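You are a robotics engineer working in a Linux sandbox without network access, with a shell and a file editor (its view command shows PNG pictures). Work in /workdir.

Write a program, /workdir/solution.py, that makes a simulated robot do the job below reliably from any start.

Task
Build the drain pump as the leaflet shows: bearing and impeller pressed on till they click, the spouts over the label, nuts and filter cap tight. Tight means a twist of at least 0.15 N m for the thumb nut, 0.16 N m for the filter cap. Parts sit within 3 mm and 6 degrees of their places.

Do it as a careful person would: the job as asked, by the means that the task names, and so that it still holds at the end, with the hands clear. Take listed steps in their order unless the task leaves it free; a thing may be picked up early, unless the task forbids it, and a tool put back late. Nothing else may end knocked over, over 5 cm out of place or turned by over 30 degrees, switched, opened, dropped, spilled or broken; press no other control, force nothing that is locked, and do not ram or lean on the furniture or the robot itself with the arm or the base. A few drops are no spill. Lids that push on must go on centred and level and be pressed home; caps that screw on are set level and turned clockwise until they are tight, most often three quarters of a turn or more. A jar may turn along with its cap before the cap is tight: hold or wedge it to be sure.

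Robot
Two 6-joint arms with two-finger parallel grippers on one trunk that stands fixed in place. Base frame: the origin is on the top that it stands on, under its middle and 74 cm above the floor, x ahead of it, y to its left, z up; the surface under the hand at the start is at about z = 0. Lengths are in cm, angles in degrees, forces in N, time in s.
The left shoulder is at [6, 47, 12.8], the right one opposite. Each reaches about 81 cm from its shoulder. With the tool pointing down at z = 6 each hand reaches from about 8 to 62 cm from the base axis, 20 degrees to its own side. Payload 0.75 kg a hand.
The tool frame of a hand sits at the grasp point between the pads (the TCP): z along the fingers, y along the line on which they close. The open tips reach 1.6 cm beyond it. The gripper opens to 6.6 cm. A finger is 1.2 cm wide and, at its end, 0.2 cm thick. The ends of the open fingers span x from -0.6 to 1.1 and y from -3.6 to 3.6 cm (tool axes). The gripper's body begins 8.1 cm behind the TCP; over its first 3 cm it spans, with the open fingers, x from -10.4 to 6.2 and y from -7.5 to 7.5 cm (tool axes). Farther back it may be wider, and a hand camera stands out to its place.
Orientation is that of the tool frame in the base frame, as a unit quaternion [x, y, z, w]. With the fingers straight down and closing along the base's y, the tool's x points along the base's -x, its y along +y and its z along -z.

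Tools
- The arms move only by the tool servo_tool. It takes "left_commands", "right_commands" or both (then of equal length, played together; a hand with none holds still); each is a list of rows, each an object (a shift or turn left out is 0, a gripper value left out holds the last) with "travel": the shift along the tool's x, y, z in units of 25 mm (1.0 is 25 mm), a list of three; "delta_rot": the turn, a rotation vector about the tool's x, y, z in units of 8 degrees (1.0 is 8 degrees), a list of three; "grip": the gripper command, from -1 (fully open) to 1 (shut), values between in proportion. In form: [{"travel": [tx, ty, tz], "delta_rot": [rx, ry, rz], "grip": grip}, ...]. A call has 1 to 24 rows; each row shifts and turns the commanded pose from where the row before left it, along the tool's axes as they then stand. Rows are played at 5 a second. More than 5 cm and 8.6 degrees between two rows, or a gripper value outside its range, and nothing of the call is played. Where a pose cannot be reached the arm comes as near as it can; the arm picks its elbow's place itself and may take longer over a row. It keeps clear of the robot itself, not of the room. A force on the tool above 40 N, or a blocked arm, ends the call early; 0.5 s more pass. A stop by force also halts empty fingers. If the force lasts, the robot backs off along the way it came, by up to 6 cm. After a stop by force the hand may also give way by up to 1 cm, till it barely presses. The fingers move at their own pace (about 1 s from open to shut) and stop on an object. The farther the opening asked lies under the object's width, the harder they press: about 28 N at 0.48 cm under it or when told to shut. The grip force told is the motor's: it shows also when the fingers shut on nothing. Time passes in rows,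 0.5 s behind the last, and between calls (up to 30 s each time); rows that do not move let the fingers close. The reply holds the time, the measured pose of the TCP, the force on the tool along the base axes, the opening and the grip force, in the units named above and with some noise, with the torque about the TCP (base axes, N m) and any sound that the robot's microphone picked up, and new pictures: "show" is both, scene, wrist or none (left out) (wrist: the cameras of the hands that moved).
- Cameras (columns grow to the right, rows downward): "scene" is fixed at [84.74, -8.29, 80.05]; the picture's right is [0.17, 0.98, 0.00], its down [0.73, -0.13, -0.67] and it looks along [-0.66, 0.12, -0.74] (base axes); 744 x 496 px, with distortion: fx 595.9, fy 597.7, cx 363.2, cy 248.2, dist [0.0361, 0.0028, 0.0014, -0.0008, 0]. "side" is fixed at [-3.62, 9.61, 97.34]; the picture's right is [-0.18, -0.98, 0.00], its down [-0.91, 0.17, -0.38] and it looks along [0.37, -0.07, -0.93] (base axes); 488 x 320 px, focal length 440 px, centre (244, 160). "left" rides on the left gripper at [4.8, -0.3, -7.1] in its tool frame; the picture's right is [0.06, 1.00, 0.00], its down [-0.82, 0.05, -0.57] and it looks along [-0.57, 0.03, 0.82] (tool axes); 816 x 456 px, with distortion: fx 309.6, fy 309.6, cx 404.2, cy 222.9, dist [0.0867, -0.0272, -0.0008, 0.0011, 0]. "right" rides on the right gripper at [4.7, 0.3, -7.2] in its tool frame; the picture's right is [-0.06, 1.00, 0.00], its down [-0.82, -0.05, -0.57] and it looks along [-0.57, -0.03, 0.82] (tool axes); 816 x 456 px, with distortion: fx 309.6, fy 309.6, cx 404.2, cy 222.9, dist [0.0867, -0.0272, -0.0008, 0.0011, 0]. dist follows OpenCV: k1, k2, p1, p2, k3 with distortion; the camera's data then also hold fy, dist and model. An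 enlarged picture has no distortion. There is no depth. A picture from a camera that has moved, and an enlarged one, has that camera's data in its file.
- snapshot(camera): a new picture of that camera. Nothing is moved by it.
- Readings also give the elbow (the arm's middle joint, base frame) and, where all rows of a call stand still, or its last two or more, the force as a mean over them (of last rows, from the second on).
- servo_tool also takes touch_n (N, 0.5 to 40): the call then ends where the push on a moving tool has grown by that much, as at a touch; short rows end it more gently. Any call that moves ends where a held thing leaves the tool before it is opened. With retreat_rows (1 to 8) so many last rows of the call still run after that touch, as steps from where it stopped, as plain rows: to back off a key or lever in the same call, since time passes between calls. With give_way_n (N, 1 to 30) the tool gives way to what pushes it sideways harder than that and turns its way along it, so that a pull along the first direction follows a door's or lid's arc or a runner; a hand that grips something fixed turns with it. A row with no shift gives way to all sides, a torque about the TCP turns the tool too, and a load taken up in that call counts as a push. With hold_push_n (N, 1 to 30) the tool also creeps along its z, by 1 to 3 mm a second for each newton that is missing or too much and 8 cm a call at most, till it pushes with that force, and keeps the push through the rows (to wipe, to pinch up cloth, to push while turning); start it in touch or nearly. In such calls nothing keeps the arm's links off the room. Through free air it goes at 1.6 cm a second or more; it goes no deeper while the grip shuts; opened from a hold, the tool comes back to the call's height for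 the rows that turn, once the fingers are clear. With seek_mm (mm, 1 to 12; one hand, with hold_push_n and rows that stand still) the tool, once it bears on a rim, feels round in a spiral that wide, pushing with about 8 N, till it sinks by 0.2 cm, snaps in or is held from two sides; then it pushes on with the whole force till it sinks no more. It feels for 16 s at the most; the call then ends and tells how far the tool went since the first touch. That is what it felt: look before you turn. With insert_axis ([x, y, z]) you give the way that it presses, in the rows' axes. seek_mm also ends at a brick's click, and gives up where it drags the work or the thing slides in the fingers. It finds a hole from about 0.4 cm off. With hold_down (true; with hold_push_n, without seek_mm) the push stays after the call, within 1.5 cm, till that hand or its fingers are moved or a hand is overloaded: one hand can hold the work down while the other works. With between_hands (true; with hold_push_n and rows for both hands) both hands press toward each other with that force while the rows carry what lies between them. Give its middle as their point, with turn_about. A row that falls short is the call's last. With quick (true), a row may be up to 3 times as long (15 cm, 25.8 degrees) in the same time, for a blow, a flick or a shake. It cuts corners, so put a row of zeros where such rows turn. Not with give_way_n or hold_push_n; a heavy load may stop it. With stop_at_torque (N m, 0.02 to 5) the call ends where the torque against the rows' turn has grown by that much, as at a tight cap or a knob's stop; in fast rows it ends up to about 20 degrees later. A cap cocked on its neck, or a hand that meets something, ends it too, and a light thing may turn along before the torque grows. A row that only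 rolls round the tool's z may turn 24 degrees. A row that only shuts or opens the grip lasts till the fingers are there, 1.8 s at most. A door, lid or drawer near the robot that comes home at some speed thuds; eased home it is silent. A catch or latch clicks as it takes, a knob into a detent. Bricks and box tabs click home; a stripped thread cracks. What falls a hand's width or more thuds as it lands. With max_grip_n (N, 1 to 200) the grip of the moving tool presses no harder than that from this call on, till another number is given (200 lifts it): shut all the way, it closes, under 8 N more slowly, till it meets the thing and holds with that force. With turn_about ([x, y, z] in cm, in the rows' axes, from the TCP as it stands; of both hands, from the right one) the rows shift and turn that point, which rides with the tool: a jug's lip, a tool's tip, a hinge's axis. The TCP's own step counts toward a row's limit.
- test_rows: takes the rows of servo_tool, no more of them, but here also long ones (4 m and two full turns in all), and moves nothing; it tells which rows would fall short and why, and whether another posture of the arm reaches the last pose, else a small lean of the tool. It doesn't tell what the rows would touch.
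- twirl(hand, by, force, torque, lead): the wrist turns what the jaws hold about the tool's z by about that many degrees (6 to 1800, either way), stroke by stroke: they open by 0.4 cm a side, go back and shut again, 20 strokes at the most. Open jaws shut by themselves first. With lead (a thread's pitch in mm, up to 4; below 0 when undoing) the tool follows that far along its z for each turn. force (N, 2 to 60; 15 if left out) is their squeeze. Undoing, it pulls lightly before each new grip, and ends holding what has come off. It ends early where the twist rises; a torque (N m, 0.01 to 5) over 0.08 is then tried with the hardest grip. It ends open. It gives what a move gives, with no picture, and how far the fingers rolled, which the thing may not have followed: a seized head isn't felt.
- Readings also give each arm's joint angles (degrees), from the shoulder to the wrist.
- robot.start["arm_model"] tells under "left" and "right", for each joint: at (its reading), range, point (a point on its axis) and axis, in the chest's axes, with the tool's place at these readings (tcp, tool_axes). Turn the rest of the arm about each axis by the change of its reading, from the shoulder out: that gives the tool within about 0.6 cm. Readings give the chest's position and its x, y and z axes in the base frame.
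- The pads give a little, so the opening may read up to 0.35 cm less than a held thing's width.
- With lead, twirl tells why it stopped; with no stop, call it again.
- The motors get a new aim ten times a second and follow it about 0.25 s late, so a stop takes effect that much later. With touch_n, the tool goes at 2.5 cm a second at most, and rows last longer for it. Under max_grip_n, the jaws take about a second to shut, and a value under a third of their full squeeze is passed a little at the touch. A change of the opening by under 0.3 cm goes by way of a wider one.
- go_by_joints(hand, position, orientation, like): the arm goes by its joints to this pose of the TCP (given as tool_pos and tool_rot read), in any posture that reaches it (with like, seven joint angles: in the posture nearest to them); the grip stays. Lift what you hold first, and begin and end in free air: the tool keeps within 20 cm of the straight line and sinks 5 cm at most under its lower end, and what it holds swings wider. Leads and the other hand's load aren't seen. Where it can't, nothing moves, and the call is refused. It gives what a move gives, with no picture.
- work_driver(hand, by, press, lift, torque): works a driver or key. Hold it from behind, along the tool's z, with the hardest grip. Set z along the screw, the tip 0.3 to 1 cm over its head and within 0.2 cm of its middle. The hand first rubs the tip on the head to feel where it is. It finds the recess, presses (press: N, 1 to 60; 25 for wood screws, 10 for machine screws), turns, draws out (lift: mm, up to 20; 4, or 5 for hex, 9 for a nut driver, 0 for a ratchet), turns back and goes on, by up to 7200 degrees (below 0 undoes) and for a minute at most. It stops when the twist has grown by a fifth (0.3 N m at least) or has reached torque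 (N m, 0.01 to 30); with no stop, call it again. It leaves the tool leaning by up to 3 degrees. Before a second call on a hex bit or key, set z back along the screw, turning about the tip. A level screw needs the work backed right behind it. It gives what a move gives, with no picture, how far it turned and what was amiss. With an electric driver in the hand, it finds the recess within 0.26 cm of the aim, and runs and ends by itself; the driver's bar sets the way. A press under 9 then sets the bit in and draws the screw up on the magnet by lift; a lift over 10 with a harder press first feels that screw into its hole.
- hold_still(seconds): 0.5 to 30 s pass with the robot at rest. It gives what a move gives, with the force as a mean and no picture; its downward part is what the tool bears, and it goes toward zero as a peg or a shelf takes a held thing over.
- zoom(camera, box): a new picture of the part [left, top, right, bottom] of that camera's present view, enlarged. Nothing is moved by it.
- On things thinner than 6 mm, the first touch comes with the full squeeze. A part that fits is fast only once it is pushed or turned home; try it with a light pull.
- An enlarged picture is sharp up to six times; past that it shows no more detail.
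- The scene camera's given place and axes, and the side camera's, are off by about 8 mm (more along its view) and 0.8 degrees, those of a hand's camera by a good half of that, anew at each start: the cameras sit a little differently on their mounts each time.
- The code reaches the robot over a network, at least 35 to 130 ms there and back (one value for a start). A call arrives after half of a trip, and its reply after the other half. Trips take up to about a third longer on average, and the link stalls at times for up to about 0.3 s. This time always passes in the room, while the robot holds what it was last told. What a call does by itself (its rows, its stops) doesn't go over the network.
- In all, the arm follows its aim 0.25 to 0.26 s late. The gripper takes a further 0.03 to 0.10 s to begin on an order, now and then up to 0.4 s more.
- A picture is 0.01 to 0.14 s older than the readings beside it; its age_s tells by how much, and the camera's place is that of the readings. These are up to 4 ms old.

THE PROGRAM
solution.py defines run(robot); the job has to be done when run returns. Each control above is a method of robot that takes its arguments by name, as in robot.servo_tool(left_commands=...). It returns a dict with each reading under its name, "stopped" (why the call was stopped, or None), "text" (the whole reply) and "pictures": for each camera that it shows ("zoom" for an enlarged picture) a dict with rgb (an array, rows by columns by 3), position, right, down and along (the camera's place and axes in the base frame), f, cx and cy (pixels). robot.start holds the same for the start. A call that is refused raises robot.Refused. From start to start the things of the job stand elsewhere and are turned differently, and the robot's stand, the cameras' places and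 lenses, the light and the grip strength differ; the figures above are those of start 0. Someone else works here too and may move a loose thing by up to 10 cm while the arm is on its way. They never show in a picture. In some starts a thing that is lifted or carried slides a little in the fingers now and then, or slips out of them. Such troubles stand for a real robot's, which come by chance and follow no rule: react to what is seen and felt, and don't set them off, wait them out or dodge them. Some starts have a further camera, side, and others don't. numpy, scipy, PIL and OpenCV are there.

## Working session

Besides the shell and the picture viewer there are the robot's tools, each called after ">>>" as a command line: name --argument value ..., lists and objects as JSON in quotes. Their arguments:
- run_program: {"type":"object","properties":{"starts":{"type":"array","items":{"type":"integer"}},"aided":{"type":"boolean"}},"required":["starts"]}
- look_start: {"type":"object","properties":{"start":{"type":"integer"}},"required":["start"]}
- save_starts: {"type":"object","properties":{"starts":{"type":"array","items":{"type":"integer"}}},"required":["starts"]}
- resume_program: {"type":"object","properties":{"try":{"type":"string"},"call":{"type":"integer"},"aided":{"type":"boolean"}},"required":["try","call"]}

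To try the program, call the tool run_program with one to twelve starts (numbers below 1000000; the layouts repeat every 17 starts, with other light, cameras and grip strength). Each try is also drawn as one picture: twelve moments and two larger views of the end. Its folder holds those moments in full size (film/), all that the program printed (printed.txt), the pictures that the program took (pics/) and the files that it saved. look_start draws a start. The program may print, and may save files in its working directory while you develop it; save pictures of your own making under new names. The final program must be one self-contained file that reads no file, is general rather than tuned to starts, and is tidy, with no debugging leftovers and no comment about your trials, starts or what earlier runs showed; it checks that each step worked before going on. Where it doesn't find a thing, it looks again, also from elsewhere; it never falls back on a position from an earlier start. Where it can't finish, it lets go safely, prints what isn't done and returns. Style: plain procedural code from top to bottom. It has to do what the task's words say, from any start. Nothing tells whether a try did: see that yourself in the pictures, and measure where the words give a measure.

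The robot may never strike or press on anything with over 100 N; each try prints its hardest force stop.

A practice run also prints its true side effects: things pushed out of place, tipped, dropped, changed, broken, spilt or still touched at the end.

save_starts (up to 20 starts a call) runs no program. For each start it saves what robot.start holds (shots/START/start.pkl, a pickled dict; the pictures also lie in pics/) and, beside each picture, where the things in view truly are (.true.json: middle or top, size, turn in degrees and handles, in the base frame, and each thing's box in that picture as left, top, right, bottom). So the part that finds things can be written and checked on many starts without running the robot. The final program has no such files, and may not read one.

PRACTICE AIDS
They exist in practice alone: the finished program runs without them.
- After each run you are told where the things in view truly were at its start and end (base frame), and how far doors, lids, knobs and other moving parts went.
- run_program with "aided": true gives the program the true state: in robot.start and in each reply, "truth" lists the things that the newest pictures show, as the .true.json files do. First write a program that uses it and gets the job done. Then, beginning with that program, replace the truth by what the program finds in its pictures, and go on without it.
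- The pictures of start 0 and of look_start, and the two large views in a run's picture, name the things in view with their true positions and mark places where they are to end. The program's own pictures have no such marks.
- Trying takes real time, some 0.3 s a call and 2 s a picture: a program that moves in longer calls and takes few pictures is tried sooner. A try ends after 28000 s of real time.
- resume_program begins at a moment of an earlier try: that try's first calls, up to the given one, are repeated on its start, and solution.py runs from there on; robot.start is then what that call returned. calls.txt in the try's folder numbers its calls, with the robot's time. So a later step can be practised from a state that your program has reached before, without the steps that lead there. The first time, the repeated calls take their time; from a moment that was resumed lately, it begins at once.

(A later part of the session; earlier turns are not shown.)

```bash
cd /workdir && wc -l src/*.py && cat src/a_head.py src/b_geom.py src/c_models.py
```

```text
   88 src/a_head.py
  112 src/b_geom.py
   94 src/c_models.py
  200 src/d_fit.py
  185 src/e_arm.py
  265 src/f_see.py
  110 src/g_room.py
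  166 src/h_find.py
  191 src/i_hand.py
  276 src/j_fit.py
   93 src/k_main.py
   66 src/trace.py
 1846 total
"""Builds the drain pump: rotor, bearing, impeller, seal ring, housing, thumb nuts, filter and cap.

Every part is located by fitting a 3-D model of its edges to the pictures. Lengths are in cm, angles in degrees;
a pose is a 4 x 4 matrix.
"""
import cv2
import numpy as np
from scipy.ndimage import gaussian_filter1d
from scipy.spatial import ConvexHull
from scipy.spatial.transform import Rotation

UP = np.array([0.0, 0.0, 1.0])


# ---------------------------------------------------------------- poses

def shift(x=0.0, y=0.0, z=0.0):
    pose = np.eye(4)
    pose[:3, 3] = x, y, z
    return pose


def turn(axis, degrees):
    i, j = {'x': (1, 2), 'y': (2, 0), 'z': (0, 1)}[axis]
    pose = np.eye(4)
    pose[i, i] = pose[j, j] = np.cos(np.radians(degrees))
    pose[j, i] = np.sin(np.radians(degrees))
    pose[i, j] = -pose[j, i]
    return pose


def unit(vector):
    return np.asarray(vector, float) / (np.linalg.norm(vector, axis=-1, keepdims=True) + 1e-12)


def inverse(pose):
    result = np.eye(4)
    result[:3, :3] = pose[:3, :3].T
    result[:3, 3] = -pose[:3, :3].T @ pose[:3, 3]
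    return result


def apply(pose, points):
    return np.asarray(points, float) @ pose[:3, :3].T + pose[:3, 3]


def nudged(pose, step):
    """The pose shifted by step[:3] and turned about its own origin by the rotation vector step[3:] (radians)."""
    result = pose.copy()
    result[:3, :3] = Rotation.from_rotvec(step[3:]).as_matrix() @ pose[:3, :3]
    result[:3, 3] += step[:3]
    return result


def step_between(start, end):
    return np.r_[end[:3, 3] - start[:3, 3], Rotation.from_matrix(end[:3, :3] @ start[:3, :3].T).as_rotvec()]


def cross_matrix(v):
    return np.array([[0, -v[2], v[1]], [v[2], 0, -v[0]], [-v[1], v[0], 0.0]])


def wrapped(angle, period=360.0):
    return (angle + period / 2) % period - period / 2


def angle_between(a, b):
    return np.degrees(np.arctan2(np.linalg.norm(np.cross(a, b)), np.dot(a, b)))


def heading(vector):
    return np.degrees(np.arctan2(vector[1], vector[0]))


def tilt(pose):
    return angle_between(pose[:3, 2], UP)


def swung(pose, old, new):
    """The pose turned about its origin by the least rotation that takes the direction old to new."""
    return nudged(pose, np.r_[0, 0, 0, unit(np.cross(old, new)) * np.radians(angle_between(old, new))])


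def spread(across, height, lean, spin):
    """Covariance of a pose from its standard deviations in cm and degrees."""
    return np.diag(np.r_[across, across, height, np.radians([lean, lean, spin])] ** 2)


# ---------------------------------------------------------------- solids and their visible edges

def lathe(profile, place=np.eye(4), smooth=()):
    """A turned solid; the profile runs through (radius, height) with the material on its left."""
    return {'profile': np.array(profile, float), 'place': place, 'smooth': smooth}


def block(corners, place=np.eye(4), drawn=True):
    """The convex solid spanned by the corners, with its planes and its sharp edges."""
    points = apply(place, corners)
    hull = ConvexHull(points)
    edges = []
    for face, neighbours in enumerate(hull.neighbors):
        for other in neighbours:
            if drawn and other > face and hull.equations[face, :3] @ hull.equations[other, :3] < 0.85:
                edges.append(sorted(set(hull.simplices[face]) & set(hull.simplices[other])))
    return {'planes': np.unique(hull.equations.round(6), axis=0), 'edges': [points[edge] for edge in sorted(edges)],
            'corners': points}


def box(xs, ys, zs, place=np.eye(4), drawn=True):
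    return block([(x, y, z) for x in xs for y in ys for z in zs], place, drawn)


def fractions(length, spacing, least=1):
    count = max(least, int(round(length / spacing)))
    return (np.arange(count) + 0.5) / count


def make_model(solids, spacing):
    """Collects the solids and samples points and tangents along their sharp edges."""
    points, tangents = [np.zeros((0, 3))], [np.zeros((0, 3))]
    for solid in solids:
        for a, b in solid.get('edges', ()):
            along = fractions(np.linalg.norm(b - a), spacing)[:, None]
            points.append(a + along * (b - a))
            tangents.append(np.tile(unit(b - a), (len(along), 1)))
        for index, (radius, height) in enumerate(solid.get('profile', ())):
            closing = index > 0 and np.allclose(solid['profile'][0], (radius, height))
            if radius > 0 and index not in solid['smooth'] and not closing:
                angle = 2 * np.pi * fractions(2 * np.pi * radius, spacing, 12)
                cos, sin, zero = np.cos(angle), np.sin(angle), np.zeros(len(angle))
                points.append(apply(solid['place'], np.c_[radius * cos, radius * sin, zero + height]))
                tangents.append(np.c_[-sin, cos, zero] @ solid['place'][:3, :3].T)
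    return {'solids': solids, 'spacing': spacing, 'points': np.vstack(points), 'tangents': np.vstack(tangents)}


def hides(model, eye, points):
    """Which of the points (in the model's frame) the model hides from the eye."""
    hidden = np.zeros(len(points), bool)
    reach = np.linalg.norm(eye - points, axis=1, keepdims=True)
    rays = (eye - points) / reach
    with np.errstate(divide='ignore', invalid='ignore'):
        for solid in model['solids']:
            if 'planes' in solid:
                normals, offsets = solid['planes'][:, :3], solid['planes'][:, 3]
                rate = rays @ normals.T + 1e-12
                crossing = -(points @ normals.T + offsets + 0.004) / rate
                enter = np.where(rate < 0, crossing, 0).max(axis=1, initial=0)
                hidden |= enter < np.minimum(np.where(rate > 0, crossing, np.inf).min(axis=1), reach[:, 0])
            if 'profile' not in solid:
                continue
            p, d = apply(inverse(solid['place']), points), rays @ solid['place'][:3, :3]
            (r0, z0), (dr, dz) = solid['profile'][:-1].T, np.diff(solid['profile'], axis=0).T
            flat = np.abs(dz) < 1e-6
            slope = dr / np.where(flat, 1, dz)
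            radius, growth = r0 + slope * (p[:, 2:] - z0), slope * d[:, 2:]
            a = d[:, :1] ** 2 + d[:, 1:2] ** 2 - growth ** 2
            b = p[:, :1] * d[:, :1] + p[:, 1:2] * d[:, 1:2] - radius * growth
            root = np.sqrt(b * b - a * (p[:, :1] ** 2 + p[:, 1:2] ** 2 - radius ** 2))
            for sign in (-1, 1):
                t = np.where(flat, (z0 - p[:, 2:]) / d[:, 2:], (-b + sign * root) / a)
                r = np.hypot(p[:, :1] + t * d[:, :1], p[:, 1:2] + t * d[:, 1:2])
                along = np.where(flat, (r - r0) / dr, (p[:, 2:] + t * d[:, 2:] - z0) / dz)
                hidden |= ((t > 0.02) & (t < reach) & (along >= 0) & (along <= 1)).any(axis=1)
    return hidden


def outlines(model, eye):
    """Points and tangents where the turned surfaces curve out of sight."""
    points, tangents = [np.zeros((0, 3))], [np.zeros((0, 3))]
    for solid in model['solids']:
        if 'profile' not in solid:
            continue
        x, y, z = apply(inverse(solid['place']), eye)
        for (r0, z0), (r1, z1) in zip(solid['profile'][:-1], solid['profile'][1:]):
            if z1 - z0 < 0.15 or max(r0, r1) == 0:
                continue
            cosine = (r0 + (r1 - r0) / (z1 - z0) * (z - z0)) / max(np.hypot(x, y), 1e-6)
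            for sign in (-1, 1) if abs(cosine) < 0.95 else ():
                angle = np.arctan2(y, x) + sign * np.arccos(cosine)
                a, b = apply(solid['place'], [(r * np.cos(angle), r * np.sin(angle), h) for r, h in ((r0, z0), (r1, z1))])
                along = fractions(z1 - z0, model['spacing'])[:, None]
                points.append(a + along * (b - a))
                tangents.append(np.tile(unit(b - a), (len(along), 1)))
    return np.vstack(points), np.vstack(tangents)


def visible_edges(model, pose, view, screens=(), margin=3):
    """The model's edge points and tangents (its own frame) that the view shows past the screening (model, pose) pairs."""
    eye = apply(inverse(pose), view['pose'][:3, 3])
    points, tangents = (np.vstack(pair) for pair in zip((model['points'], model['tangents']), outlines(model, eye)))
    keep = np.abs((unit(eye - points) * tangents).sum(axis=1)) < 0.97
    if margin is not None:
        keep &= in_view(view, apply(pose, points), margin)
    points, tangents = points[keep], tangents[keep]
    for screen, place in [(model, pose), *screens]:
        keep = ~hides(screen, apply(inverse(place), view['pose'][:3, 3]), apply(inverse(place) @ pose, points))
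        points, tangents = points[keep], tangents[keep]
    return points, tangents


# ---------------------------------------------------------------- the parts of the kit

POST_CIRCLE = 5.6
POSTS = [turn('z', angle) @ shift(y=POST_CIRCLE) for angle in (0, 120, 240)]


def motor_solids():
    """The origin lies under the bore; the label faces -y."""
    corners = [(5.8, 6.2), (-5.8, 6.2), (-5.8, -4.0), (5.8, -4.0)]
    plate = [(x + 0.78 * np.cos(a), y + 0.78 * np.sin(a), z) for k, (x, y) in enumerate(corners)
             for a in np.radians(90 * k + np.arange(0, 91, 22.5)) for z in (0.03, 0.28)]
    solids = [block(plate),
              lathe([(0, 4.0), (3.7, 4.0), (3.7, 4.59), (2.7, 4.59), (2.7, 5.28), (2.58, 5.4), (2.39, 5.4), (2.39, 4.59),
                     (1.065, 4.59), (1.065, 0.4), (0, 0.4)], smooth=(9,)),
              box((-2.2, 2.2), (-2, 2), (0.3, 3.9), drawn=False),
              box((-3.1, 3.1), (-4.0, -1.2), (0.3, 3.4), drawn=False),
              box((-2.44, 2.44), (-4.78, -4.03), (0.3, 2.84))]
    for post in POSTS:
        solids.append(lathe([(0.59, 0.3), (0.59, 7.63), (0.293, 7.63), (0.293, 9.2), (0.193, 9.3), (0, 9.3)], post, (3,)))
        solids.append(box((-0.385, 0.385), (-2.0, -0.4), (4.02, 4.585), post))
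    return solids


def housing_solids(place):
    """The spouts face -y."""
    solids = [lathe([(0, 0.06), (3.5, 0.06), (3.5, 3.33), (3.3, 3.5), (2.5, 3.5), (2.5, 7.59), (1.98, 7.59), (1.98, 3.5),
                     (1.25, 3.5), (1.25, 0.5), (0, 0.5)], place, (3, 7, 9))]
    for post in (place @ post for post in POSTS):
        solids.append(lathe([(0.354, 3.1), (1.005, 3.1), (1.005, 3.47), (0.354, 3.47), (0.354, 3.1)], post))
        solids.append(box((-0.79, 0.79), (-2.5, -0.6), (3.105, 3.465), post))
        solids.append(box((-0.76, 0.76), (-2.5, -0.6), (3.05, 3.52), post, drawn=False))
    for height, radius, end in ((5.1, 1.4, 6.2), (1.8, 1.0, 6.77)):
        solids.append(lathe([(radius, 2.2), (radius, end - 0.62), (radius + 0.12, end - 0.6), (radius, end),
                             (radius - 0.21, end), (radius - 0.21, 2.2)], place @ shift(z=height) @ turn('x', 90),
                            (0, 1, 5)))
    return solids


MODELS = {
    'motor': make_model(motor_solids(), 0.25),
    'rotor': make_model([lathe([(0, 0.03), (0.945, 0.03), (0.945, 3.55), (0.298, 3.56), (0.298, 6.12), (0.208, 6.2),
                                (0, 6.2)], smooth=(4,))], 0.1),
    'bearing': make_model([lathe([(0.33, 0), (1.0, 0), (1.0, 0.36), (1.395, 0.36), (1.395, 1.12), (1.315, 1.2),
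                                  (0.33, 1.2), (0.33, 0)])], 0.08),
    'impeller': make_model([lathe([(0, 1.2), (0.33, 0.03), (1.7, 0.03), (1.7, 0.285), (0.6, 0.285), (0.6, 1.57), (0, 1.57)])]
                           + [box((0.4, 1.695), (-0.113, 0.113), (0.285, 1.51), turn('z', a)) for a in (0, 90, 180, 270)], 0.1),
    'ring': make_model([lathe([(2.755, 0.07), (3.1, 0.07), (3.1, 0.43), (2.755, 0.43), (2.755, 0.07)])], 0.2),
    'housing': make_model(housing_solids(shift()), 0.2),
    'nut': make_model([lathe([(0.33, 0), (0.7, 0), (0.7, 0.4), (1.1, 0.4), (1.1, 1.52), (1.02, 1.6), (0.33, 1.6),
                              (0.33, 0)])], 0.07),
    'filter': make_model([lathe([(0, 0), (1.7, 0), (1.905, 0.21), (0, 0.21)]), lathe([(1.75, 3.5), (1.75, 0.2)], smooth=(0, 1)),
                          {'edges': [apply(turn('z', angle), [(1.885, y, 0.35), (1.885, y, 3.5)])
                                     for angle in range(0, 360, 30) for y in (-0.145, 0.145)]},
                          lathe([(0, 3.5), (1.905, 3.5), (1.905, 3.76), (1.85, 3.81), (0, 3.81)], smooth=(3,)),
                          box((-1.075, 1.075), (-0.233, 0.233), (3.81, 5.18))], 0.14),
    'cap': make_model([lathe([(0, 2.4), (2.58, 0.05), (2.895, 0.05), (2.895, 2.68), (2.775, 2.8), (0, 2.8)]),
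                       box((-2.115, 2.115), (-0.385, 0.385), (2.8, 3.88))], 0.15),
    'collar': make_model([lathe([(0.99, 0), (1.405, 0), (1.405, 0.7), (0.99, 0.7), (0.99, 0)])], 0.1),
}
HOUSED_MOTOR = make_model(motor_solids() + housing_solids(shift(z=4.56)), 0.25)
SYMMETRY = {'motor': 360, 'rotor': 0, 'bearing': 0, 'impeller': 90, 'ring': 0, 'housing': 360, 'nut': 0, 'filter': 180,
            'cap': 180, 'collar': 0}
# The ranges of log(red / green) and log(blue / green); parts that aren't listed are grey.
GREY = ((-0.5, 0.25), (-0.4, 0.3))
COLOURS = {'bearing': ((-0.15, 0.7), (-3.0, -0.5)), 'impeller': ((-2.5, -0.4), (-1.5, -0.1)), 'ring': ((0.15, 2.2), (-0.8, 0.2)),
           'filter': ((-1.8, -0.25), (0.2, 1.2)), 'collar': ((0.0, 0.45), (-0.85, -0.18))}
TIP = np.array([0.3, 0.0, 1.6])


def finger_corners(gap, side, length):
    """A finger's near and far, inner and outer corners at a length behind its tip, in the tool frame."""
    return [(x, side * (gap / 2 + y), TIP[2] - length) for x in (TIP[0] + 0.515 + 0.19 * length, TIP[0] - 0.515 - 0.355 * length)
            for y in (0.097 * length, 0.08 + 0.47 * length)]


def finger_outline(gap):
    """The finger edges that stand out against the board in the hand's own camera."""
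    edges = []
    for side in (-1, 1):
        tip, back = np.array(finger_corners(gap, side, 0)), np.array(finger_corners(gap, side, 3))
        edges += [(tip[0], tip[2]), (tip[1], back[1]), (tip[2], back[2])]
    return make_model([{'edges': edges}], 0.1)


def finger_screen(gap):
    """What the fingers hide from the hand's own camera."""
    solids = []
    for side in (-1, 1):
        solids.append(block(finger_corners(gap - 0.08, side, -0.06) + finger_corners(gap, side, 7.5), shift(x=0.03), False))
        solids.append(block([(x, side * (gap / 2 + y), z) for x, z in ((1.5, -2.0), (2.6, -3.6), (2.6, -7.5), (-2, -7.5))
                             for y in (0.5, 5)], drawn=False))
    return make_model(solids, 1)
```

```bash
cd /workdir && cat src/d_fit.py src/e_arm.py src/f_see.py
```

```text
# ---------------------------------------------------------------- fitting models to pictures

def camera_pose(picture):
    pose = shift(*picture['position'])
    pose[:3, :3] = Rotation.from_matrix(np.c_[picture['right'], picture['down'], picture['along']]).as_matrix()
    return pose


def make_lens(picture):
    """A camera's data."""
    return {'pose': camera_pose(picture), 'f': float(picture['f']), 'centre': np.array([picture['cx'], picture['cy']]) - 0.5,
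            'size': np.array(np.shape(picture['rgb'])[1::-1]),
            'bulge': np.zeros(5) if picture.get('dist') is None else np.asarray(picture['dist'], float)}


def make_view(picture):
    """An undistorted picture with its camera's data and the level of its grain."""
    image, lens = np.asarray(picture['rgb'], np.float32), make_lens(picture)
    if lens['bulge'].any():
        matrix = np.array([[lens['f'], 0, lens['centre'][0]], [0, lens['f'], lens['centre'][1]], [0, 0, 1]])
        image = cv2.undistort(image, matrix, lens['bulge'])
    soft = cv2.GaussianBlur(image, (0, 0), 1.0)
    grain = np.percentile(np.linalg.norm(soft[:, 2:] - soft[:, :-2], axis=2)[::3, ::3], 50) / 2
    return lens | {'image': image, 'grain': max(grain, 0.3), 'fields': {}, 'screens': []}


def project(view, points):
    local = apply(inverse(view['pose']), points)
    return view['centre'] + view['f'] * local[..., :2] / np.maximum(local[..., 2:], 0.1)


def in_view(view, points, margin=0):
    pixels = project(view, points)
    return ((pixels >= margin) & (pixels <= view['size'] - 1 - margin)).all(axis=-1)


def sight_line(view, pixel):
    return view['pose'][:3, :3] @ unit(np.r_[(np.asarray(pixel) - view['centre']) / view['f'], 1])


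def edge_pixels(view, pose, points, tangents):
    """Pixels and unit normals of edge points."""
    pixels = project(view, apply(pose, points))
    along = unit(project(view, apply(pose, points + 0.01 * tangents)) - pixels)
    return pixels, np.c_[-along[:, 1], along[:, 0]]


def sample(image, pixels):
    pixels = pixels.astype(np.float32)
    return cv2.remap(image, pixels[..., 0], pixels[..., 1], cv2.INTER_LINEAR, borderMode=cv2.BORDER_REPLICATE)


def edges_across(view, pixels, normals, reach):
    """Offsets along the normals and weights of the clearest edges within reach of each pixel."""
    offsets = np.arange(-reach - 3, reach + 4)
    line = pixels[:, None] + offsets[None, :, None] * normals[:, None]
    side = np.c_[normals[:, 1], -normals[:, 0]][:, None]
    strips = [sample(view['image'], line + k * side) for k in (-3, -1.5, 0, 1.5, 3)]
    across = np.linalg.norm(gaussian_filter1d(sum(strips) / 5, 1.0, axis=1, order=1), axis=2)
    along = np.linalg.norm(gaussian_filter1d((strips[3] + strips[4] - strips[0] - strips[1]) / 9, 1.0, axis=1), axis=2)
    left, mid, right = across[:, 2:-4], across[:, 3:-3], across[:, 4:-2]
    clear = np.maximum(mid - 1.5 * along[:, 3:-3] - 0.6 * view['grain'], 0) * ((mid > left) & (mid >= right))
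    best = np.argsort(-clear, axis=1)[:, :5]
    left, mid, right, clear = (np.take_along_axis(v, best, axis=1) for v in (left, mid, right, clear))
    places = best - reach + np.clip(0.5 * (left - right) / np.minimum(left - 2 * mid + right, -1e-6), -0.5, 0.5)
    return places, clear / (clear + 1.2 * view['grain'])


def edge_jacobian(view, pose, points, normals):
    """How far each edge point moves along its normal (pixels) for a step of the pose."""
    world = apply(pose, points)
    local = apply(inverse(view['pose']), world)
    slope = np.c_[normals, -(normals * local[:, :2]).sum(axis=1) / local[:, 2]] * view['f'] / local[:, 2:]
    slope = slope @ view['pose'][:3, :3].T
    return np.c_[slope, np.cross(world - pose[:3, 3], slope)]


def refine(model, pose, prior, covariance, view, screens=(), reaches=(12, 6, 3)):
    """Pulls the model's edges onto those of the picture; gives the pose, its information matrix and the share matched."""
    stiffness = np.linalg.inv(covariance)
    fit = {'pose': pose, 'information': np.zeros((6, 6)), 'score': 0.0, 'count': 0}
    for reach in reaches:
        points, tangents = visible_edges(model, pose, view, [*view['screens'], *screens])
        if len(points) < 12:
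            return fit
        pixels, normals = edge_pixels(view, pose, points, tangents)
        places, weights = edges_across(view, pixels, normals, reach)
        jacobian = edge_jacobian(view, pose, points, normals)
        away, step = step_between(prior, pose), np.zeros(6)
        for sigma in np.geomspace(reach / 2.2, max(reach / 8, 0.7), 12):
            misses = places - (jacobian @ step)[:, None]
            pull = weights * np.exp(-0.5 * (misses / sigma) ** 2)
            total = pull.sum(axis=1)
            trust = total / (total + 0.15) * min(1.0, 60 / len(points)) / sigma ** 2
            information = jacobian.T @ (jacobian * trust[:, None])
            wanted = (pull * places).sum(axis=1) / (total + 1e-9)
            step = np.linalg.solve(information + stiffness, jacobian.T @ (trust * wanted) - stiffness @ away)
        pose = nudged(pose, step)
        matched = (weights * np.exp(-0.5 * ((places - (jacobian @ step)[:, None]) / 1.2) ** 2)).max(axis=1)
        fit = {'pose': pose, 'information': information, 'score': matched.mean(), 'count': len(points)}
    return fit


def edge_field(view, scale):
    """Edge directions (as doubled angles) of the reduced picture, each with a strength between 0 and 1."""
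    if scale not in view['fields']:
        image = cv2.resize(view['image'], None, fx=1 / scale, fy=1 / scale, interpolation=cv2.INTER_AREA)
        image = cv2.GaussianBlur(image, (0, 0), 0.8)
        gx, gy = (cv2.Scharr(image, cv2.CV_32F, *order) / 32 for order in ((1, 0), (0, 1)))
        power = (gx * gx + gy * gy).sum(axis=2)
        floor = (2.2 * view['grain'] / scale ** 0.5) ** 2 + (0.025 * image.mean(axis=2)) ** 2
        weight = 1 / (power + floor + 0.5 * cv2.GaussianBlur(power, (0, 0), 2.5))
        view['fields'][scale] = np.dstack([(gx * gx - gy * gy).sum(axis=2) * weight,
                                           2 * (gx * gy).sum(axis=2) * weight]).astype(np.float32)
    return view['fields'][scale]


def direction_maps(view, scale):
    """For each of twelve directions, how well the edge at each pixel of the reduced picture agrees with it."""
    if ('maps', scale) not in view['fields']:
        field = edge_field(view, scale)
        strength = np.linalg.norm(field, axis=2)
        maps = []
        for angle in np.arange(12) * np.pi / 6:
            agreement = np.maximum(field @ np.float32([np.cos(angle), np.sin(angle)]), 0) / (strength + 1e-6)
            maps.append(cv2.GaussianBlur(strength * (agreement ** 4 - 0.15), (0, 0), 0.7))
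        view['fields']['maps', scale] = np.stack(maps)
    return view['fields']['maps', scale]


def slide_scores(view, pixels, normals, scale, low, high):
    """How well the edge points match when slid by each offset from low to high (pixels of the reduced picture)."""
    maps = direction_maps(view, scale)
    cells = np.round((pixels + 0.5) / scale - 0.5).astype(int)
    bins = np.round(np.arctan2(normals[:, 1], normals[:, 0]) * 12 / np.pi).astype(int) % 12
    entries = np.unique(np.c_[cells, bins], axis=0)
    entries = entries[np.linspace(0, len(entries) - 1, min(len(entries), 300)).astype(int)]
    scores = np.zeros((high[1] - low[1] + 1, high[0] - low[0] + 1), np.float32)
    for x, y, direction in entries:
        x0, y0 = max(x + low[0], 0), max(y + low[1], 0)
        patch = maps[direction, y0:max(y + high[1] + 1, 0), x0:max(x + high[0] + 1, 0)]
        scores[y0 - y - low[1]:, x0 - x - low[0]:][:patch.shape[0], :patch.shape[1]] += patch
    return scores / max(len(entries), 1)


def peaks(scores, count, apart):
    """The best local maxima as (value, (column, row))."""
    rows, columns = np.nonzero(scores >= cv2.dilate(scores, np.ones((2 * apart + 1,) * 2, np.uint8)))
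    order = np.argsort(-scores[rows, columns])[:count]
    return [(float(scores[rows[k], columns[k]]), np.array([columns[k], rows[k]])) for k in order]


def middle_of(model):
    return (model['points'].min(axis=0) + model['points'].max(axis=0)) * (0, 0, 0.5)


def matches(model, guesses, covariance, view, slack, screens=(), keep=4, least=0.0):
    """Fits of the model from the guessed poses that match best when slid across the picture by up to slack (cm)."""
    eye, middle = view['pose'][:3, 3], middle_of(model)
    per_cm = view['f'] / np.linalg.norm(apply(guesses[0], middle) - eye)
    scale = int(np.clip(round(per_cm * np.ptp(model['points'], axis=0)[:2].mean() ** 0.5 / (32 if slack < 4 else 20)), 1, 8))
    reach = int(np.ceil(slack * per_cm / scale))
    found = []
    for guess in guesses:
        screening = [*view['screens'], *screens] if slack < 1 else screens if slack < 4 else ()
        points, tangents = visible_edges(model, guess, view, screening, -reach * scale // 2)
        if len(points) < 12:
            continue
        scores = slide_scores(view, *edge_pixels(view, guess, points, tangents), scale, (-reach, -reach), (reach, reach))
        found += [(value, guess, (cell - reach) * scale) for value, cell in peaks(scores, 3, 3) if value > least]
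    fits = []
    for value, guess, offset in sorted(found, key=lambda entry: -entry[0])[:keep]:
        centre = apply(guess, middle)
        sideways = cross_matrix(sight_line(view, project(view, centre) + offset))
        gain = covariance[:3, :3] @ sideways.T @ np.linalg.pinv(sideways @ covariance[:3, :3] @ sideways.T, 1e-6)
        pose = shift(*gain @ sideways @ (eye - centre)) @ guess
        fits.append(refine(model, pose, pose, covariance, view, screens, (2 * scale + 4, scale + 4, 4, 3)))
    return sorted(fits, key=lambda fit: -fit['score'] * fit['count'] / (fit['count'] + 30))


def search(model, guesses, covariance, view, slack, screens=(), keep=4):
    """The best fit of the model from the guessed poses."""
    nothing = {'pose': guesses[0], 'information': np.zeros((6, 6)), 'score': 0.0, 'count': 0}
    return (matches(model, guesses, covariance, view, slack, screens, keep) + [nothing])[0]


def has_colour(kind, pose, view):
    """Whether the picture has a part's colour inside its outline."""
    eye, pixels = view['pose'][:3, 3], project(view, apply(pose, MODELS[kind]['points']))
    grid = np.stack(np.meshgrid(*np.linspace(pixels.min(axis=0), pixels.max(axis=0), 24).T), axis=2)
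    far = apply(view['pose'], 200 * np.dstack([(grid - view['centre']) / view['f'], np.ones((24, 24))]).reshape(-1, 3))
    inside = hides(MODELS[kind], apply(inverse(pose), eye), apply(inverse(pose), far)) & in_view(view, far)
    for screen, place in view['screens']:
        inside &= ~hides(screen, apply(inverse(place), eye), apply(inverse(place), far))
    if not inside.any():
        return False
    red, green, blue = np.log(np.median(sample(view['image'], grid).reshape(-1, 3)[inside], axis=0) + 4)
    return all(low < value < high for value, (low, high) in zip((red - green, blue - green), COLOURS.get(kind, GREY)))


# ---------------------------------------------------------------- the arms

UPPER_ARM, ELBOW_KINK, FOREARM, HAND_LENGTH = 30.585, 11.227, 30.0, 19.97
JOINT_LOW = np.array([-170, -98, 24, -85, 12, -166])
JOINT_HIGH = np.array([170, 66, 172, 85, 122, 166])
STICKING = np.array([0.3, 0.55, 0.33, 0.12, 0.05, 0.25])
DOWN = np.diag([-1.0, 1.0, -1.0, 1.0])


def call(job, tool, **arguments):
    """Calls a tool of the robot and keeps its readings and the sounds heard."""
    reply = getattr(job['robot'], tool)(**arguments)
    job['readings'].update({key: value for key, value in reply.items() if key != 'pictures'})
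    job['heard'] += [word.strip(',;') for line in reply['text'].splitlines() if line.startswith('heard') for word in line.split()]
    return reply


def reading(arm, name):
    return arm['job']['readings'][f"{arm['name']}_{name}"]


def read_pose(arm):
    pose = shift(*reading(arm, 'tool_pos'))
    pose[:3, :3] = Rotation.from_quat(reading(arm, 'tool_rot')).as_matrix()
    return pose


def make_arm(job, name):
    """An arm's state; 'errors' holds its six joint offsets and the six errors of its camera's mount."""
    start = job['robot'].start
    picture = start['pictures'].get(name) or call(job, 'snapshot', camera=name)['pictures'][name]
    links = start['arm_model'][name]
    arm = {'job': job, 'name': name, 'sense': np.sign(links['axis'][0][2]), 'errors': np.zeros(12), 'lag': np.zeros(6),
           'shoulder': np.add(start['chest position'], links['point'][1]), 'held': None, 'hold': None,
           'lens': make_lens(picture)}
    arm['mount'] = inverse(read_pose(arm)) @ camera_pose(picture)
    return arm


def chain(arm, joints):
    """The tool's pose at these joint angles, and a point on and the direction of each joint's axis."""
    sense = arm['sense']
    links = [('z', sense, 0, 0), ('y', 1, ELBOW_KINK, UPPER_ARM), ('y', 1, -ELBOW_KINK, FOREARM),
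             ('z', sense, 0, 0), ('y', 1, 0, 0), ('z', sense, 0, HAND_LENGTH)]
    pose, axes = shift(*arm['shoulder']), []
    for (axis, sign, zero, length), angle in zip(links, joints):
        axes.append((pose[:3, 3], sign * pose[:3, 'xyz'.index(axis)]))
        pose = pose @ turn(axis, sign * angle + zero) @ shift(z=length)
    return pose, axes


def solve_joints(arm, pose):
    """The joint angles for a pose; beyond its reach the arm is left straight."""
    wrist = pose[:3, 3] - HAND_LENGTH * pose[:3, 2] - arm['shoulder']
    bend = np.arccos(np.clip((wrist @ wrist - UPPER_ARM ** 2 - FOREARM ** 2) / (2 * UPPER_ARM * FOREARM), -1, 1))
    lean = (np.arctan2(np.hypot(*wrist[:2]), wrist[2])
            - np.arctan2(FOREARM * np.sin(bend), UPPER_ARM + FOREARM * np.cos(bend)))
    rest = (turn('z', heading(wrist)) @ turn('y', np.degrees(lean + bend)))[:3, :3].T @ pose[:3, :3]
    return np.array([arm['sense'] * heading(wrist), np.degrees(lean) - ELBOW_KINK, np.degrees(bend) + ELBOW_KINK,
                     arm['sense'] * heading(rest[:, 2]), np.degrees(np.arccos(np.clip(rest[2, 2], -1, 1))),
                     arm['sense'] * heading([-rest[2, 0], rest[2, 1]])])


def joints_of(arm):
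    """The true joint angles: the readings with the calibrated offsets."""
    return solve_joints(arm, read_pose(arm)) + arm['errors'][:6]


def tool_pose(arm):
    return chain(arm, joints_of(arm))[0]


def reaches(arm, pose):
    true = solve_joints(arm, pose)
    read = true - arm['errors'][:6]
    return bool(true[2] >= JOINT_LOW[2] and np.all(read >= JOINT_LOW) and np.all(read <= JOINT_HIGH))


def grip_for(gap):
    return float(np.clip(1 - gap / 3.3, -1, 1))


def servo(arm, rows, **options):
    return call(arm['job'], 'servo_tool', **{arm['name'] + '_commands': rows}, **options)


def play(arm, aims, gap=None, rest=0, **options):
    """Plays the steps between successive joint aims as rows; gives the last reply."""
    poses = [chain(arm, aim - arm['errors'][:6])[0] for aim in aims]
    rows = []
    for before, after in zip(poses, poses[1:]):
< truncated lines 292-354 >
...s[1] += np.degrees((height - place[2]) / np.cross(axes[1][1], place - axes[1][0])[2])
    return joints


def trim(arm, point, target, within, tries=4):
    """Turns waist and elbow, the finest joints, until lowering the shoulder would land a point of the tool on the target."""
    for attempt in range(tries + 1):
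        joints = joints_of(arm)
        landings = [apply(chain(arm, lowered(arm, joints + change, point, target[2]))[0], point)[:2]
                    for change in (np.zeros(6), np.eye(6)[0], np.eye(6)[2])]
        miss = target[:2] - landings[0]
        if np.linalg.norm(miss) < within * (1 + attempt / 6) or attempt == tries:
            return np.linalg.norm(miss)
        slopes = np.c_[landings[1] - landings[0], landings[2] - landings[0]]
        change = np.linalg.solve(slopes, miss)
        change[np.abs(change) * np.linalg.norm(slopes, axis=0) < 0.6 * within] = 0
        joints[[0, 2]] += np.clip(0.85 * change, -2, 2)
        drive(arm, [joints], rest=1)


def slacken(arm):
    """Aims the joints at where they stand, so that the hand doesn't creep on when it is shaken."""
    play(arm, [joints_of(arm) + arm['lag'], joints_of(arm)])
    arm['lag'] = np.zeros(6)


def set_gap(arm, gap):
    """Opens or shuts the fingers; gives the opening that they came to."""
    servo(arm, [{'grip': grip_for(gap)}])
    return reading(arm, 'finger_gap')


# ---------------------------------------------------------------- measuring parts and calibrating the arms on them

BOARD_TOP = 0.9
BOARD_EDGE = 21.0
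ARM_ERRORS = np.r_[1.5, 0.7, 0.7, 3.5, 2.5, 3.0, [0.5] * 3, np.radians([0.45] * 3)]


def eye_of(arm, read_joints):
    """The camera's true pose, and the twist (point, turn, shift) that each of the arm's errors gives it."""
    tool, axes = chain(arm, read_joints + arm['errors'][:6])
    eye = tool @ nudged(arm['mount'], arm['errors'][6:])
    twists = [(point, np.radians(axis), np.zeros(3)) for point, axis in axes]
    twists += [(eye[:3, 3], np.zeros(3), axis) for axis in tool[:3, :3].T]
    twists += [(eye[:3, 3], axis, np.zeros(3)) for axis in tool[:3, :3].T]
    return tool, eye, np.array(twists)


def error_slopes(twists, place):
    """How a thing seen at this place moves with each of the arm's errors."""
    return np.c_[np.cross(twists[:, 1], place - twists[:, 0]) + twists[:, 2], twists[:, 1]].T


def move_mark(part, pose, doubt):
    """Starts a new landmark for a part that has been found, or may have moved, within doubt (cm) of a pose."""
    level = part['kind'] != 'ring' and pose[0, 3] > BOARD_EDGE and tilt(pose) < 8 and pose[2, 3] < BOARD_TOP + 2
    part['mark'], part['seat'] = {'kind': part['kind'], 'pose': pose, 'doubt': doubt, 'level': level, 'column': None}, None


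def suspect(part, pose, doubt=0.5):
    """Takes a part to be near a pose until a close look has made sure of it."""
    move_mark(part, pose, doubt)
    part['checked'] = False


def lose(part, place):
    """Forgets where a part is, but for a place at which to begin the search."""
    part['mark'], part['seat'], part['job']['hint'] = None, None, place[:2]


def located(part):
    return (part if part['seat'] is None else part['job']['motor'])['mark'] is not None


def pose_of(part):
    return part['mark']['pose'] if part['seat'] is None else pose_of(part['job']['motor']) @ part['seat']


def points_of(part):
    return apply(pose_of(part), part['model']['points'][::3])


def distance(a, b):
    """The distance of two poses along the board."""
    return np.linalg.norm(a[:2, 3] - b[:2, 3])


def adjust(job):
    """Finds the arms' errors and the landmarks' poses that agree best with all sightings."""
    arms, marks = job['arms'], job['marks']
    size = 24 + 6 * len(marks)
    for round_ in range(5):
        normal, pull = np.zeros((size, size)), np.zeros(size)
        terms = [(np.arange(12) + 12 * k, np.eye(12), arm['errors'], np.diag(ARM_ERRORS ** -2.0), np.inf)
                 for k, arm in enumerate(arms)]
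        for mark in marks:
            pose, columns = mark['pose'], np.arange(6) + mark['column']
            terms.append((columns, np.eye(6), np.zeros(6), np.linalg.inv(spread(30, 30, 60, 60)), np.inf))
            if mark['level']:
                miss = np.r_[pose[2, 3] - BOARD_TOP, np.cross(UP, pose[:3, 2])[:2]]
                terms.append((columns[2:5], np.eye(3), miss, np.diag([300.0, 1e5, 1e5]), 4.0 if round_ else 400.0))
        for arm, joints, mark, seen, information in job['sightings']:
            tool, eye, twists = eye_of(arm, joints)
            slopes, axes = error_slopes(twists, (eye @ seen)[:3, 3]), np.kron(np.eye(2), eye[:3, :3])
            columns = np.arange(12) + 12 * (arm is arms[1])
            if mark is None:
                columns, slopes, miss = columns[6:], slopes[:, 6:], step_between(tool, eye @ seen)
            else:
                columns, slopes = np.r_[columns, np.arange(6) + mark['column']], np.c_[slopes, -np.eye(6)]
                miss = step_between(mark['pose'], eye @ seen)
            terms.append((columns, slopes, miss, axes @ information @ axes.T, 12.0 if round_ else 1000.0))
        for columns, slopes, miss, information, tolerance in terms:
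            weighted = slopes.T @ information / (1 + miss @ information @ miss / tolerance)
            normal[np.ix_(columns, columns)] += weighted @ slopes
            pull[columns] -= weighted @ miss
        step = np.linalg.solve(normal, pull)
        for k, arm in enumerate(arms):
            arm['errors'] = arm['errors'] + step[12 * k:12 * k + 12]
        for mark in marks:
            mark['pose'] = nudged(mark['pose'], step[mark['column']:mark['column'] + 6])
    job['covariance'] = np.linalg.inv(normal)


def note_sighting(arm, view, mark, fit):
    """Adds a fit of a landmark (or, with no mark, of the arm's own fingers) to the sightings."""
    job = arm['job']
    if mark is not None and mark['column'] is None:
        mark['column'], mark['pose'] = 24 + 6 * len(job['marks']), fit['pose']
        job['marks'].append(mark)
    ray = fit['pose'][:3, 3] - view['pose'][:3, 3]
    large = mark is None or mark['kind'] in ('motor', 'housing')
    noise = spread(0.03, 0.03, 0.25, 0.2) if large else spread(0.04, 0.04, 1, 1)
    noise[:3, :3] += (0.006 if large else 0.015) ** 2 * np.outer(ray, ray)
    information = np.linalg.inv(np.linalg.inv(fit['information'] + 1e-3 * np.eye(6)) + noise)
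    axes = np.kron(np.eye(2), view['pose'][:3, :3])
    job['sightings'].append((arm, view['joints'], mark, inverse(view['pose']) @ fit['pose'], axes.T @ information @ axes))
    adjust(job)


def doubt_about(arm, mark):
    """Covariance of where the arm's camera will find a landmark."""
    job = arm['job']
    slopes = error_slopes(eye_of(arm, joints_of(arm) - arm['errors'][:6])[2], mark['pose'][:3, 3])
    columns = np.arange(12) + 12 * (arm is job['arms'][1])
    own = spread(0.15, 0.15, 0.7, 0.7)
    if mark['column'] is None:
        own = spread(mark['doubt'], 0.15 if mark['level'] else 0.5, 0.7 if mark['level'] else 8, 5)
    else:
        columns, slopes = np.r_[columns, np.arange(6) + mark['column']], np.c_[slopes, -np.eye(6)]
    return own + slopes @ job['covariance'][np.ix_(columns, columns)] @ slopes.T


def hand_view(arm, picture):
    """A picture of the hand's camera, with the calibrated pose of the camera and the fingers as a screen."""
    view = make_view(picture)
    view['joints'] = solve_joints(arm, view['pose'] @ inverse(arm['mount']))
    view['tool'], view['pose'], _ = eye_of(arm, view['joints'])
    view['screens'] = [(finger_screen(reading(arm, 'finger_gap')), view['tool'])]
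    return view


def zoom_on(job, camera, lens, points, margin):
    """An enlarged picture of the points with a margin (cm) round them."""
    plain = (np.clip(project(lens, points), 0, lens['size']) - lens['centre']) / lens['f']
    squares = (plain ** 2).sum(axis=1, keepdims=True)
    pixels = lens['centre'] + lens['f'] * plain * (1 + lens['bulge'][0] * squares + lens['bulge'][1] * squares ** 2)
    border = margin * lens['f'] / np.linalg.norm(points.mean(axis=0) - lens['pose'][:3, 3])
    low, high = np.maximum(pixels.min(axis=0) - border, 0), np.minimum(pixels.max(axis=0) + border, lens['size'])
    half = lens['size'] * np.clip(((high - low) / lens['size']).max(), 1 / 5, 0.9) / 2
    middle = np.clip((low + high) / 2, half, lens['size'] - half)
    frame = [int(round(value)) for value in (*(middle - half), *(middle + half))]
    return call(job, 'zoom', camera=camera, box=frame)['pictures']['zoom']


def hand_lens(arm, tool):
    """The hand camera's data with the tool at a pose."""
    return arm['lens'] | {'pose': tool @ nudged(arm['mount'], arm['errors'][6:])}


def close_up(arm, points, margin):
    return hand_view(arm, zoom_on(arm['job'], arm['name'], hand_lens(arm, tool_pose(arm)), points, margin))


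def calibrate_fingers(arm):
    """Finds the camera's place on the hand from where it shows the fingers."""
    for gap in (2.4, 5.5):
        model = finger_outline(set_gap(arm, gap))
        view = close_up(arm, apply(tool_pose(arm), [TIP + (0, 3.6, 0), TIP - (0, 3.6, 0)]), 1.8)
        view['screens'] = []
        fit = search(model, [view['tool'] @ shift(z=z) for z in (0, -0.6, 0.6)], spread(0.6, 0.6, 0.6, 0.6), view, 1.6)
        trace('fingers', view, [(model, fit['pose'])], fit)  # DEV
        if fit['score'] > 0.6:
            note_sighting(arm, view, None, fit)


def resting_parts(job):
    return [part for part in job['parts'] if located(part) and all(arm['held'] is not part for arm in job['arms'])]


def screens_near(job, part):
    """The models and poses of the other things that may hide some of a part."""
    screens = [(arm['held']['model'], tool_pose(arm) @ arm['hold']) for arm in job['arms'] if arm['held']]
    return screens + [(other['model'], pose_of(other)) for other in resting_parts(job)
                      if other is not part and distance(pose_of(other), pose_of(part)) < 14]


def flipped(model, pose):
    return pose @ shift(*2 * middle_of(model)) @ turn('x', 180)


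def nearest_twin(kind, pose, reference):
    """Of the poses in which a part looks the same, the one turned least from the reference."""
    if kind == 'ring' and tilt(pose) > 90:
        pose = flipped(MODELS[kind], pose)
    angle = heading(pose[:3, :3].T @ reference[:3, 0])
    return pose @ turn('z', angle - (wrapped(angle, SYMMETRY[kind]) if SYMMETRY[kind] else 0))


def leaning(model, pose, angle):
    """A pose of a model, and the same leant about its middle in six directions."""
    middle = shift(*middle_of(model))
    return [pose] + [pose @ middle @ turn('z', way) @ turn('y', angle) @ turn('z', -way) @ inverse(middle)
                     for way in range(0, 360, 60)]


def look(arm, part, least=0.42):
    """Measures a part from where the hand stands; tells whether it was found near where it was expected."""
    kind, mark, model = part['kind'], part['mark'], part['model']
    covariance, screens = doubt_about(arm, mark), screens_near(arm['job'], part)
    slack = float(np.clip(2.8 * np.sqrt(np.linalg.eigvalsh(covariance[:3, :3])[-1]), 0.6, 8))
    unsure = np.degrees(np.sqrt(covariance[3, 3] + covariance[4, 4])) > 3
    spins = [0]
    if mark['column'] is None and SYMMETRY[kind] and mark['doubt'] > 0.5:
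        spins = np.arange(-15, 15.1, 5 / mark['doubt']) * mark['doubt'] if SYMMETRY[kind] == 360 else range(0, SYMMETRY[kind], 10)
    guesses = [mark['pose'] @ turn('z', spin) for spin in spins] + (leaning(model, mark['pose'], 7) if unsure else [])
    view = close_up(arm, points_of(part), 0.7 * slack + 0.3)
    fits = [fit for fit in matches(model, guesses, covariance, view, slack, screens)
            if slack < 2.5 or has_colour(kind, fit['pose'], view)]
    if fits and (slack > 2.5 or unsure or not part['checked']):
        trace('rough ' + kind, view, [(model, fits[0]['pose'])], fits[0], mark['pose'])  # DEV
        view = close_up(arm, apply(fits[0]['pose'], model['points']), 0.8)
        rivals = [fits[0]['pose']] + [flipped(model, fits[0]['pose'])] * (not part['checked'] and SYMMETRY[kind] < 360)
        fits = [search(model, leaning(model, pose, 4)[:7 if unsure else 1], covariance, view, 0.8, screens) for pose in rivals]
        log('   rivals', *[float(fit['score']) for fit in fits])  # DEV
        fits.sort(key=lambda fit: -fit['score'])
    trace(kind, view, [(model, fit['pose']) for fit in fits[:1]], *((fits[0], mark['pose']) if fits else ()))  # DEV
    if not fits or fits[0]['score'] < least or fits[0]['count'] < 60:
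        return False
    fit = fits[0] | {'pose': nearest_twin(kind, fits[0]['pose'], mark['pose'])}
    if mark['column'] is None or distance(fit['pose'], mark['pose']) > slack:
        move_mark(part, fit['pose'], 0.3)
    note_sighting(arm, view, part['mark'], fit)
    return True


def look_afresh(arm, part, doubts=(0.3, 2.0)):
    """Measures a part that may have shifted, ever more widely; a part that isn't there counts as lost."""
    for doubt in doubts:
        move_mark(part, pose_of(part), doubt)
        if look(arm, part):
            return True
    lose(part, pose_of(part)[:3, 3])
    return False


def look_at_held(arm):
    """Measures how the part sits in the fingers; tells whether it was found there."""
    model = arm['held']['model']
    view = close_up(arm, apply(tool_pose(arm) @ arm['hold'], model['points']), 0.7)
    for slack, angles in ((0.5, (0, -5, 5)), (0.95, range(-24, 25, 6))):
        guesses = [view['tool'] @ shift(*TIP) @ turn('y', angle) @ shift(*-TIP) @ arm['hold'] for angle in angles]
        fit = search(model, guesses, spread(0.3, 0.3, 4, 4), view, slack)
        trace('held ' + arm['held']['kind'], view, [(model, fit['pose'])], fit, view['tool'] @ arm['hold'])  # DEV
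        if fit['score'] > 0.4 and fit['count'] > 40:
            arm['hold'] = inverse(view['tool']) @ fit['pose']
            return True
    return False


def look_at_fitted(arm, part, doubt=0.08):
    """Measures a part on the pump near its seat; gives its pose in the seat's frame, or None."""
    kind, model = part['kind'], part['model']
    expected, screens = pose_of(part), screens_near(arm['job'], part)
    view = close_up(arm, apply(expected, model['points']), 1.6)
    spins = range(0, SYMMETRY[kind], 15) if 0 < SYMMETRY[kind] < 360 else [0]
    near = [expected @ shift(z=rise) @ turn('z', spin) for rise in (0, 0.6, 1.4) for spin in spins]
    far = [pose for rise in (0.3, 1.6, 4) for spin in spins
           for pose in leaning(model, expected @ shift(z=rise) @ turn('z', spin), 8)]
    for guesses, covariance, slack in ((near, spread(doubt, 0.6, 2, 6), 0.7), (far, spread(0.3, 0.8, 6, 6), 0.95)):
        fit = search(model, guesses, covariance, view, slack, screens)
        trace('fitted ' + kind, view, [(model, fit['pose'])], fit, expected)  # DEV
        if fit['score'] > 0.45 and fit['count'] > 25:
            return inverse(expected) @ fit['pose']
    return None
```

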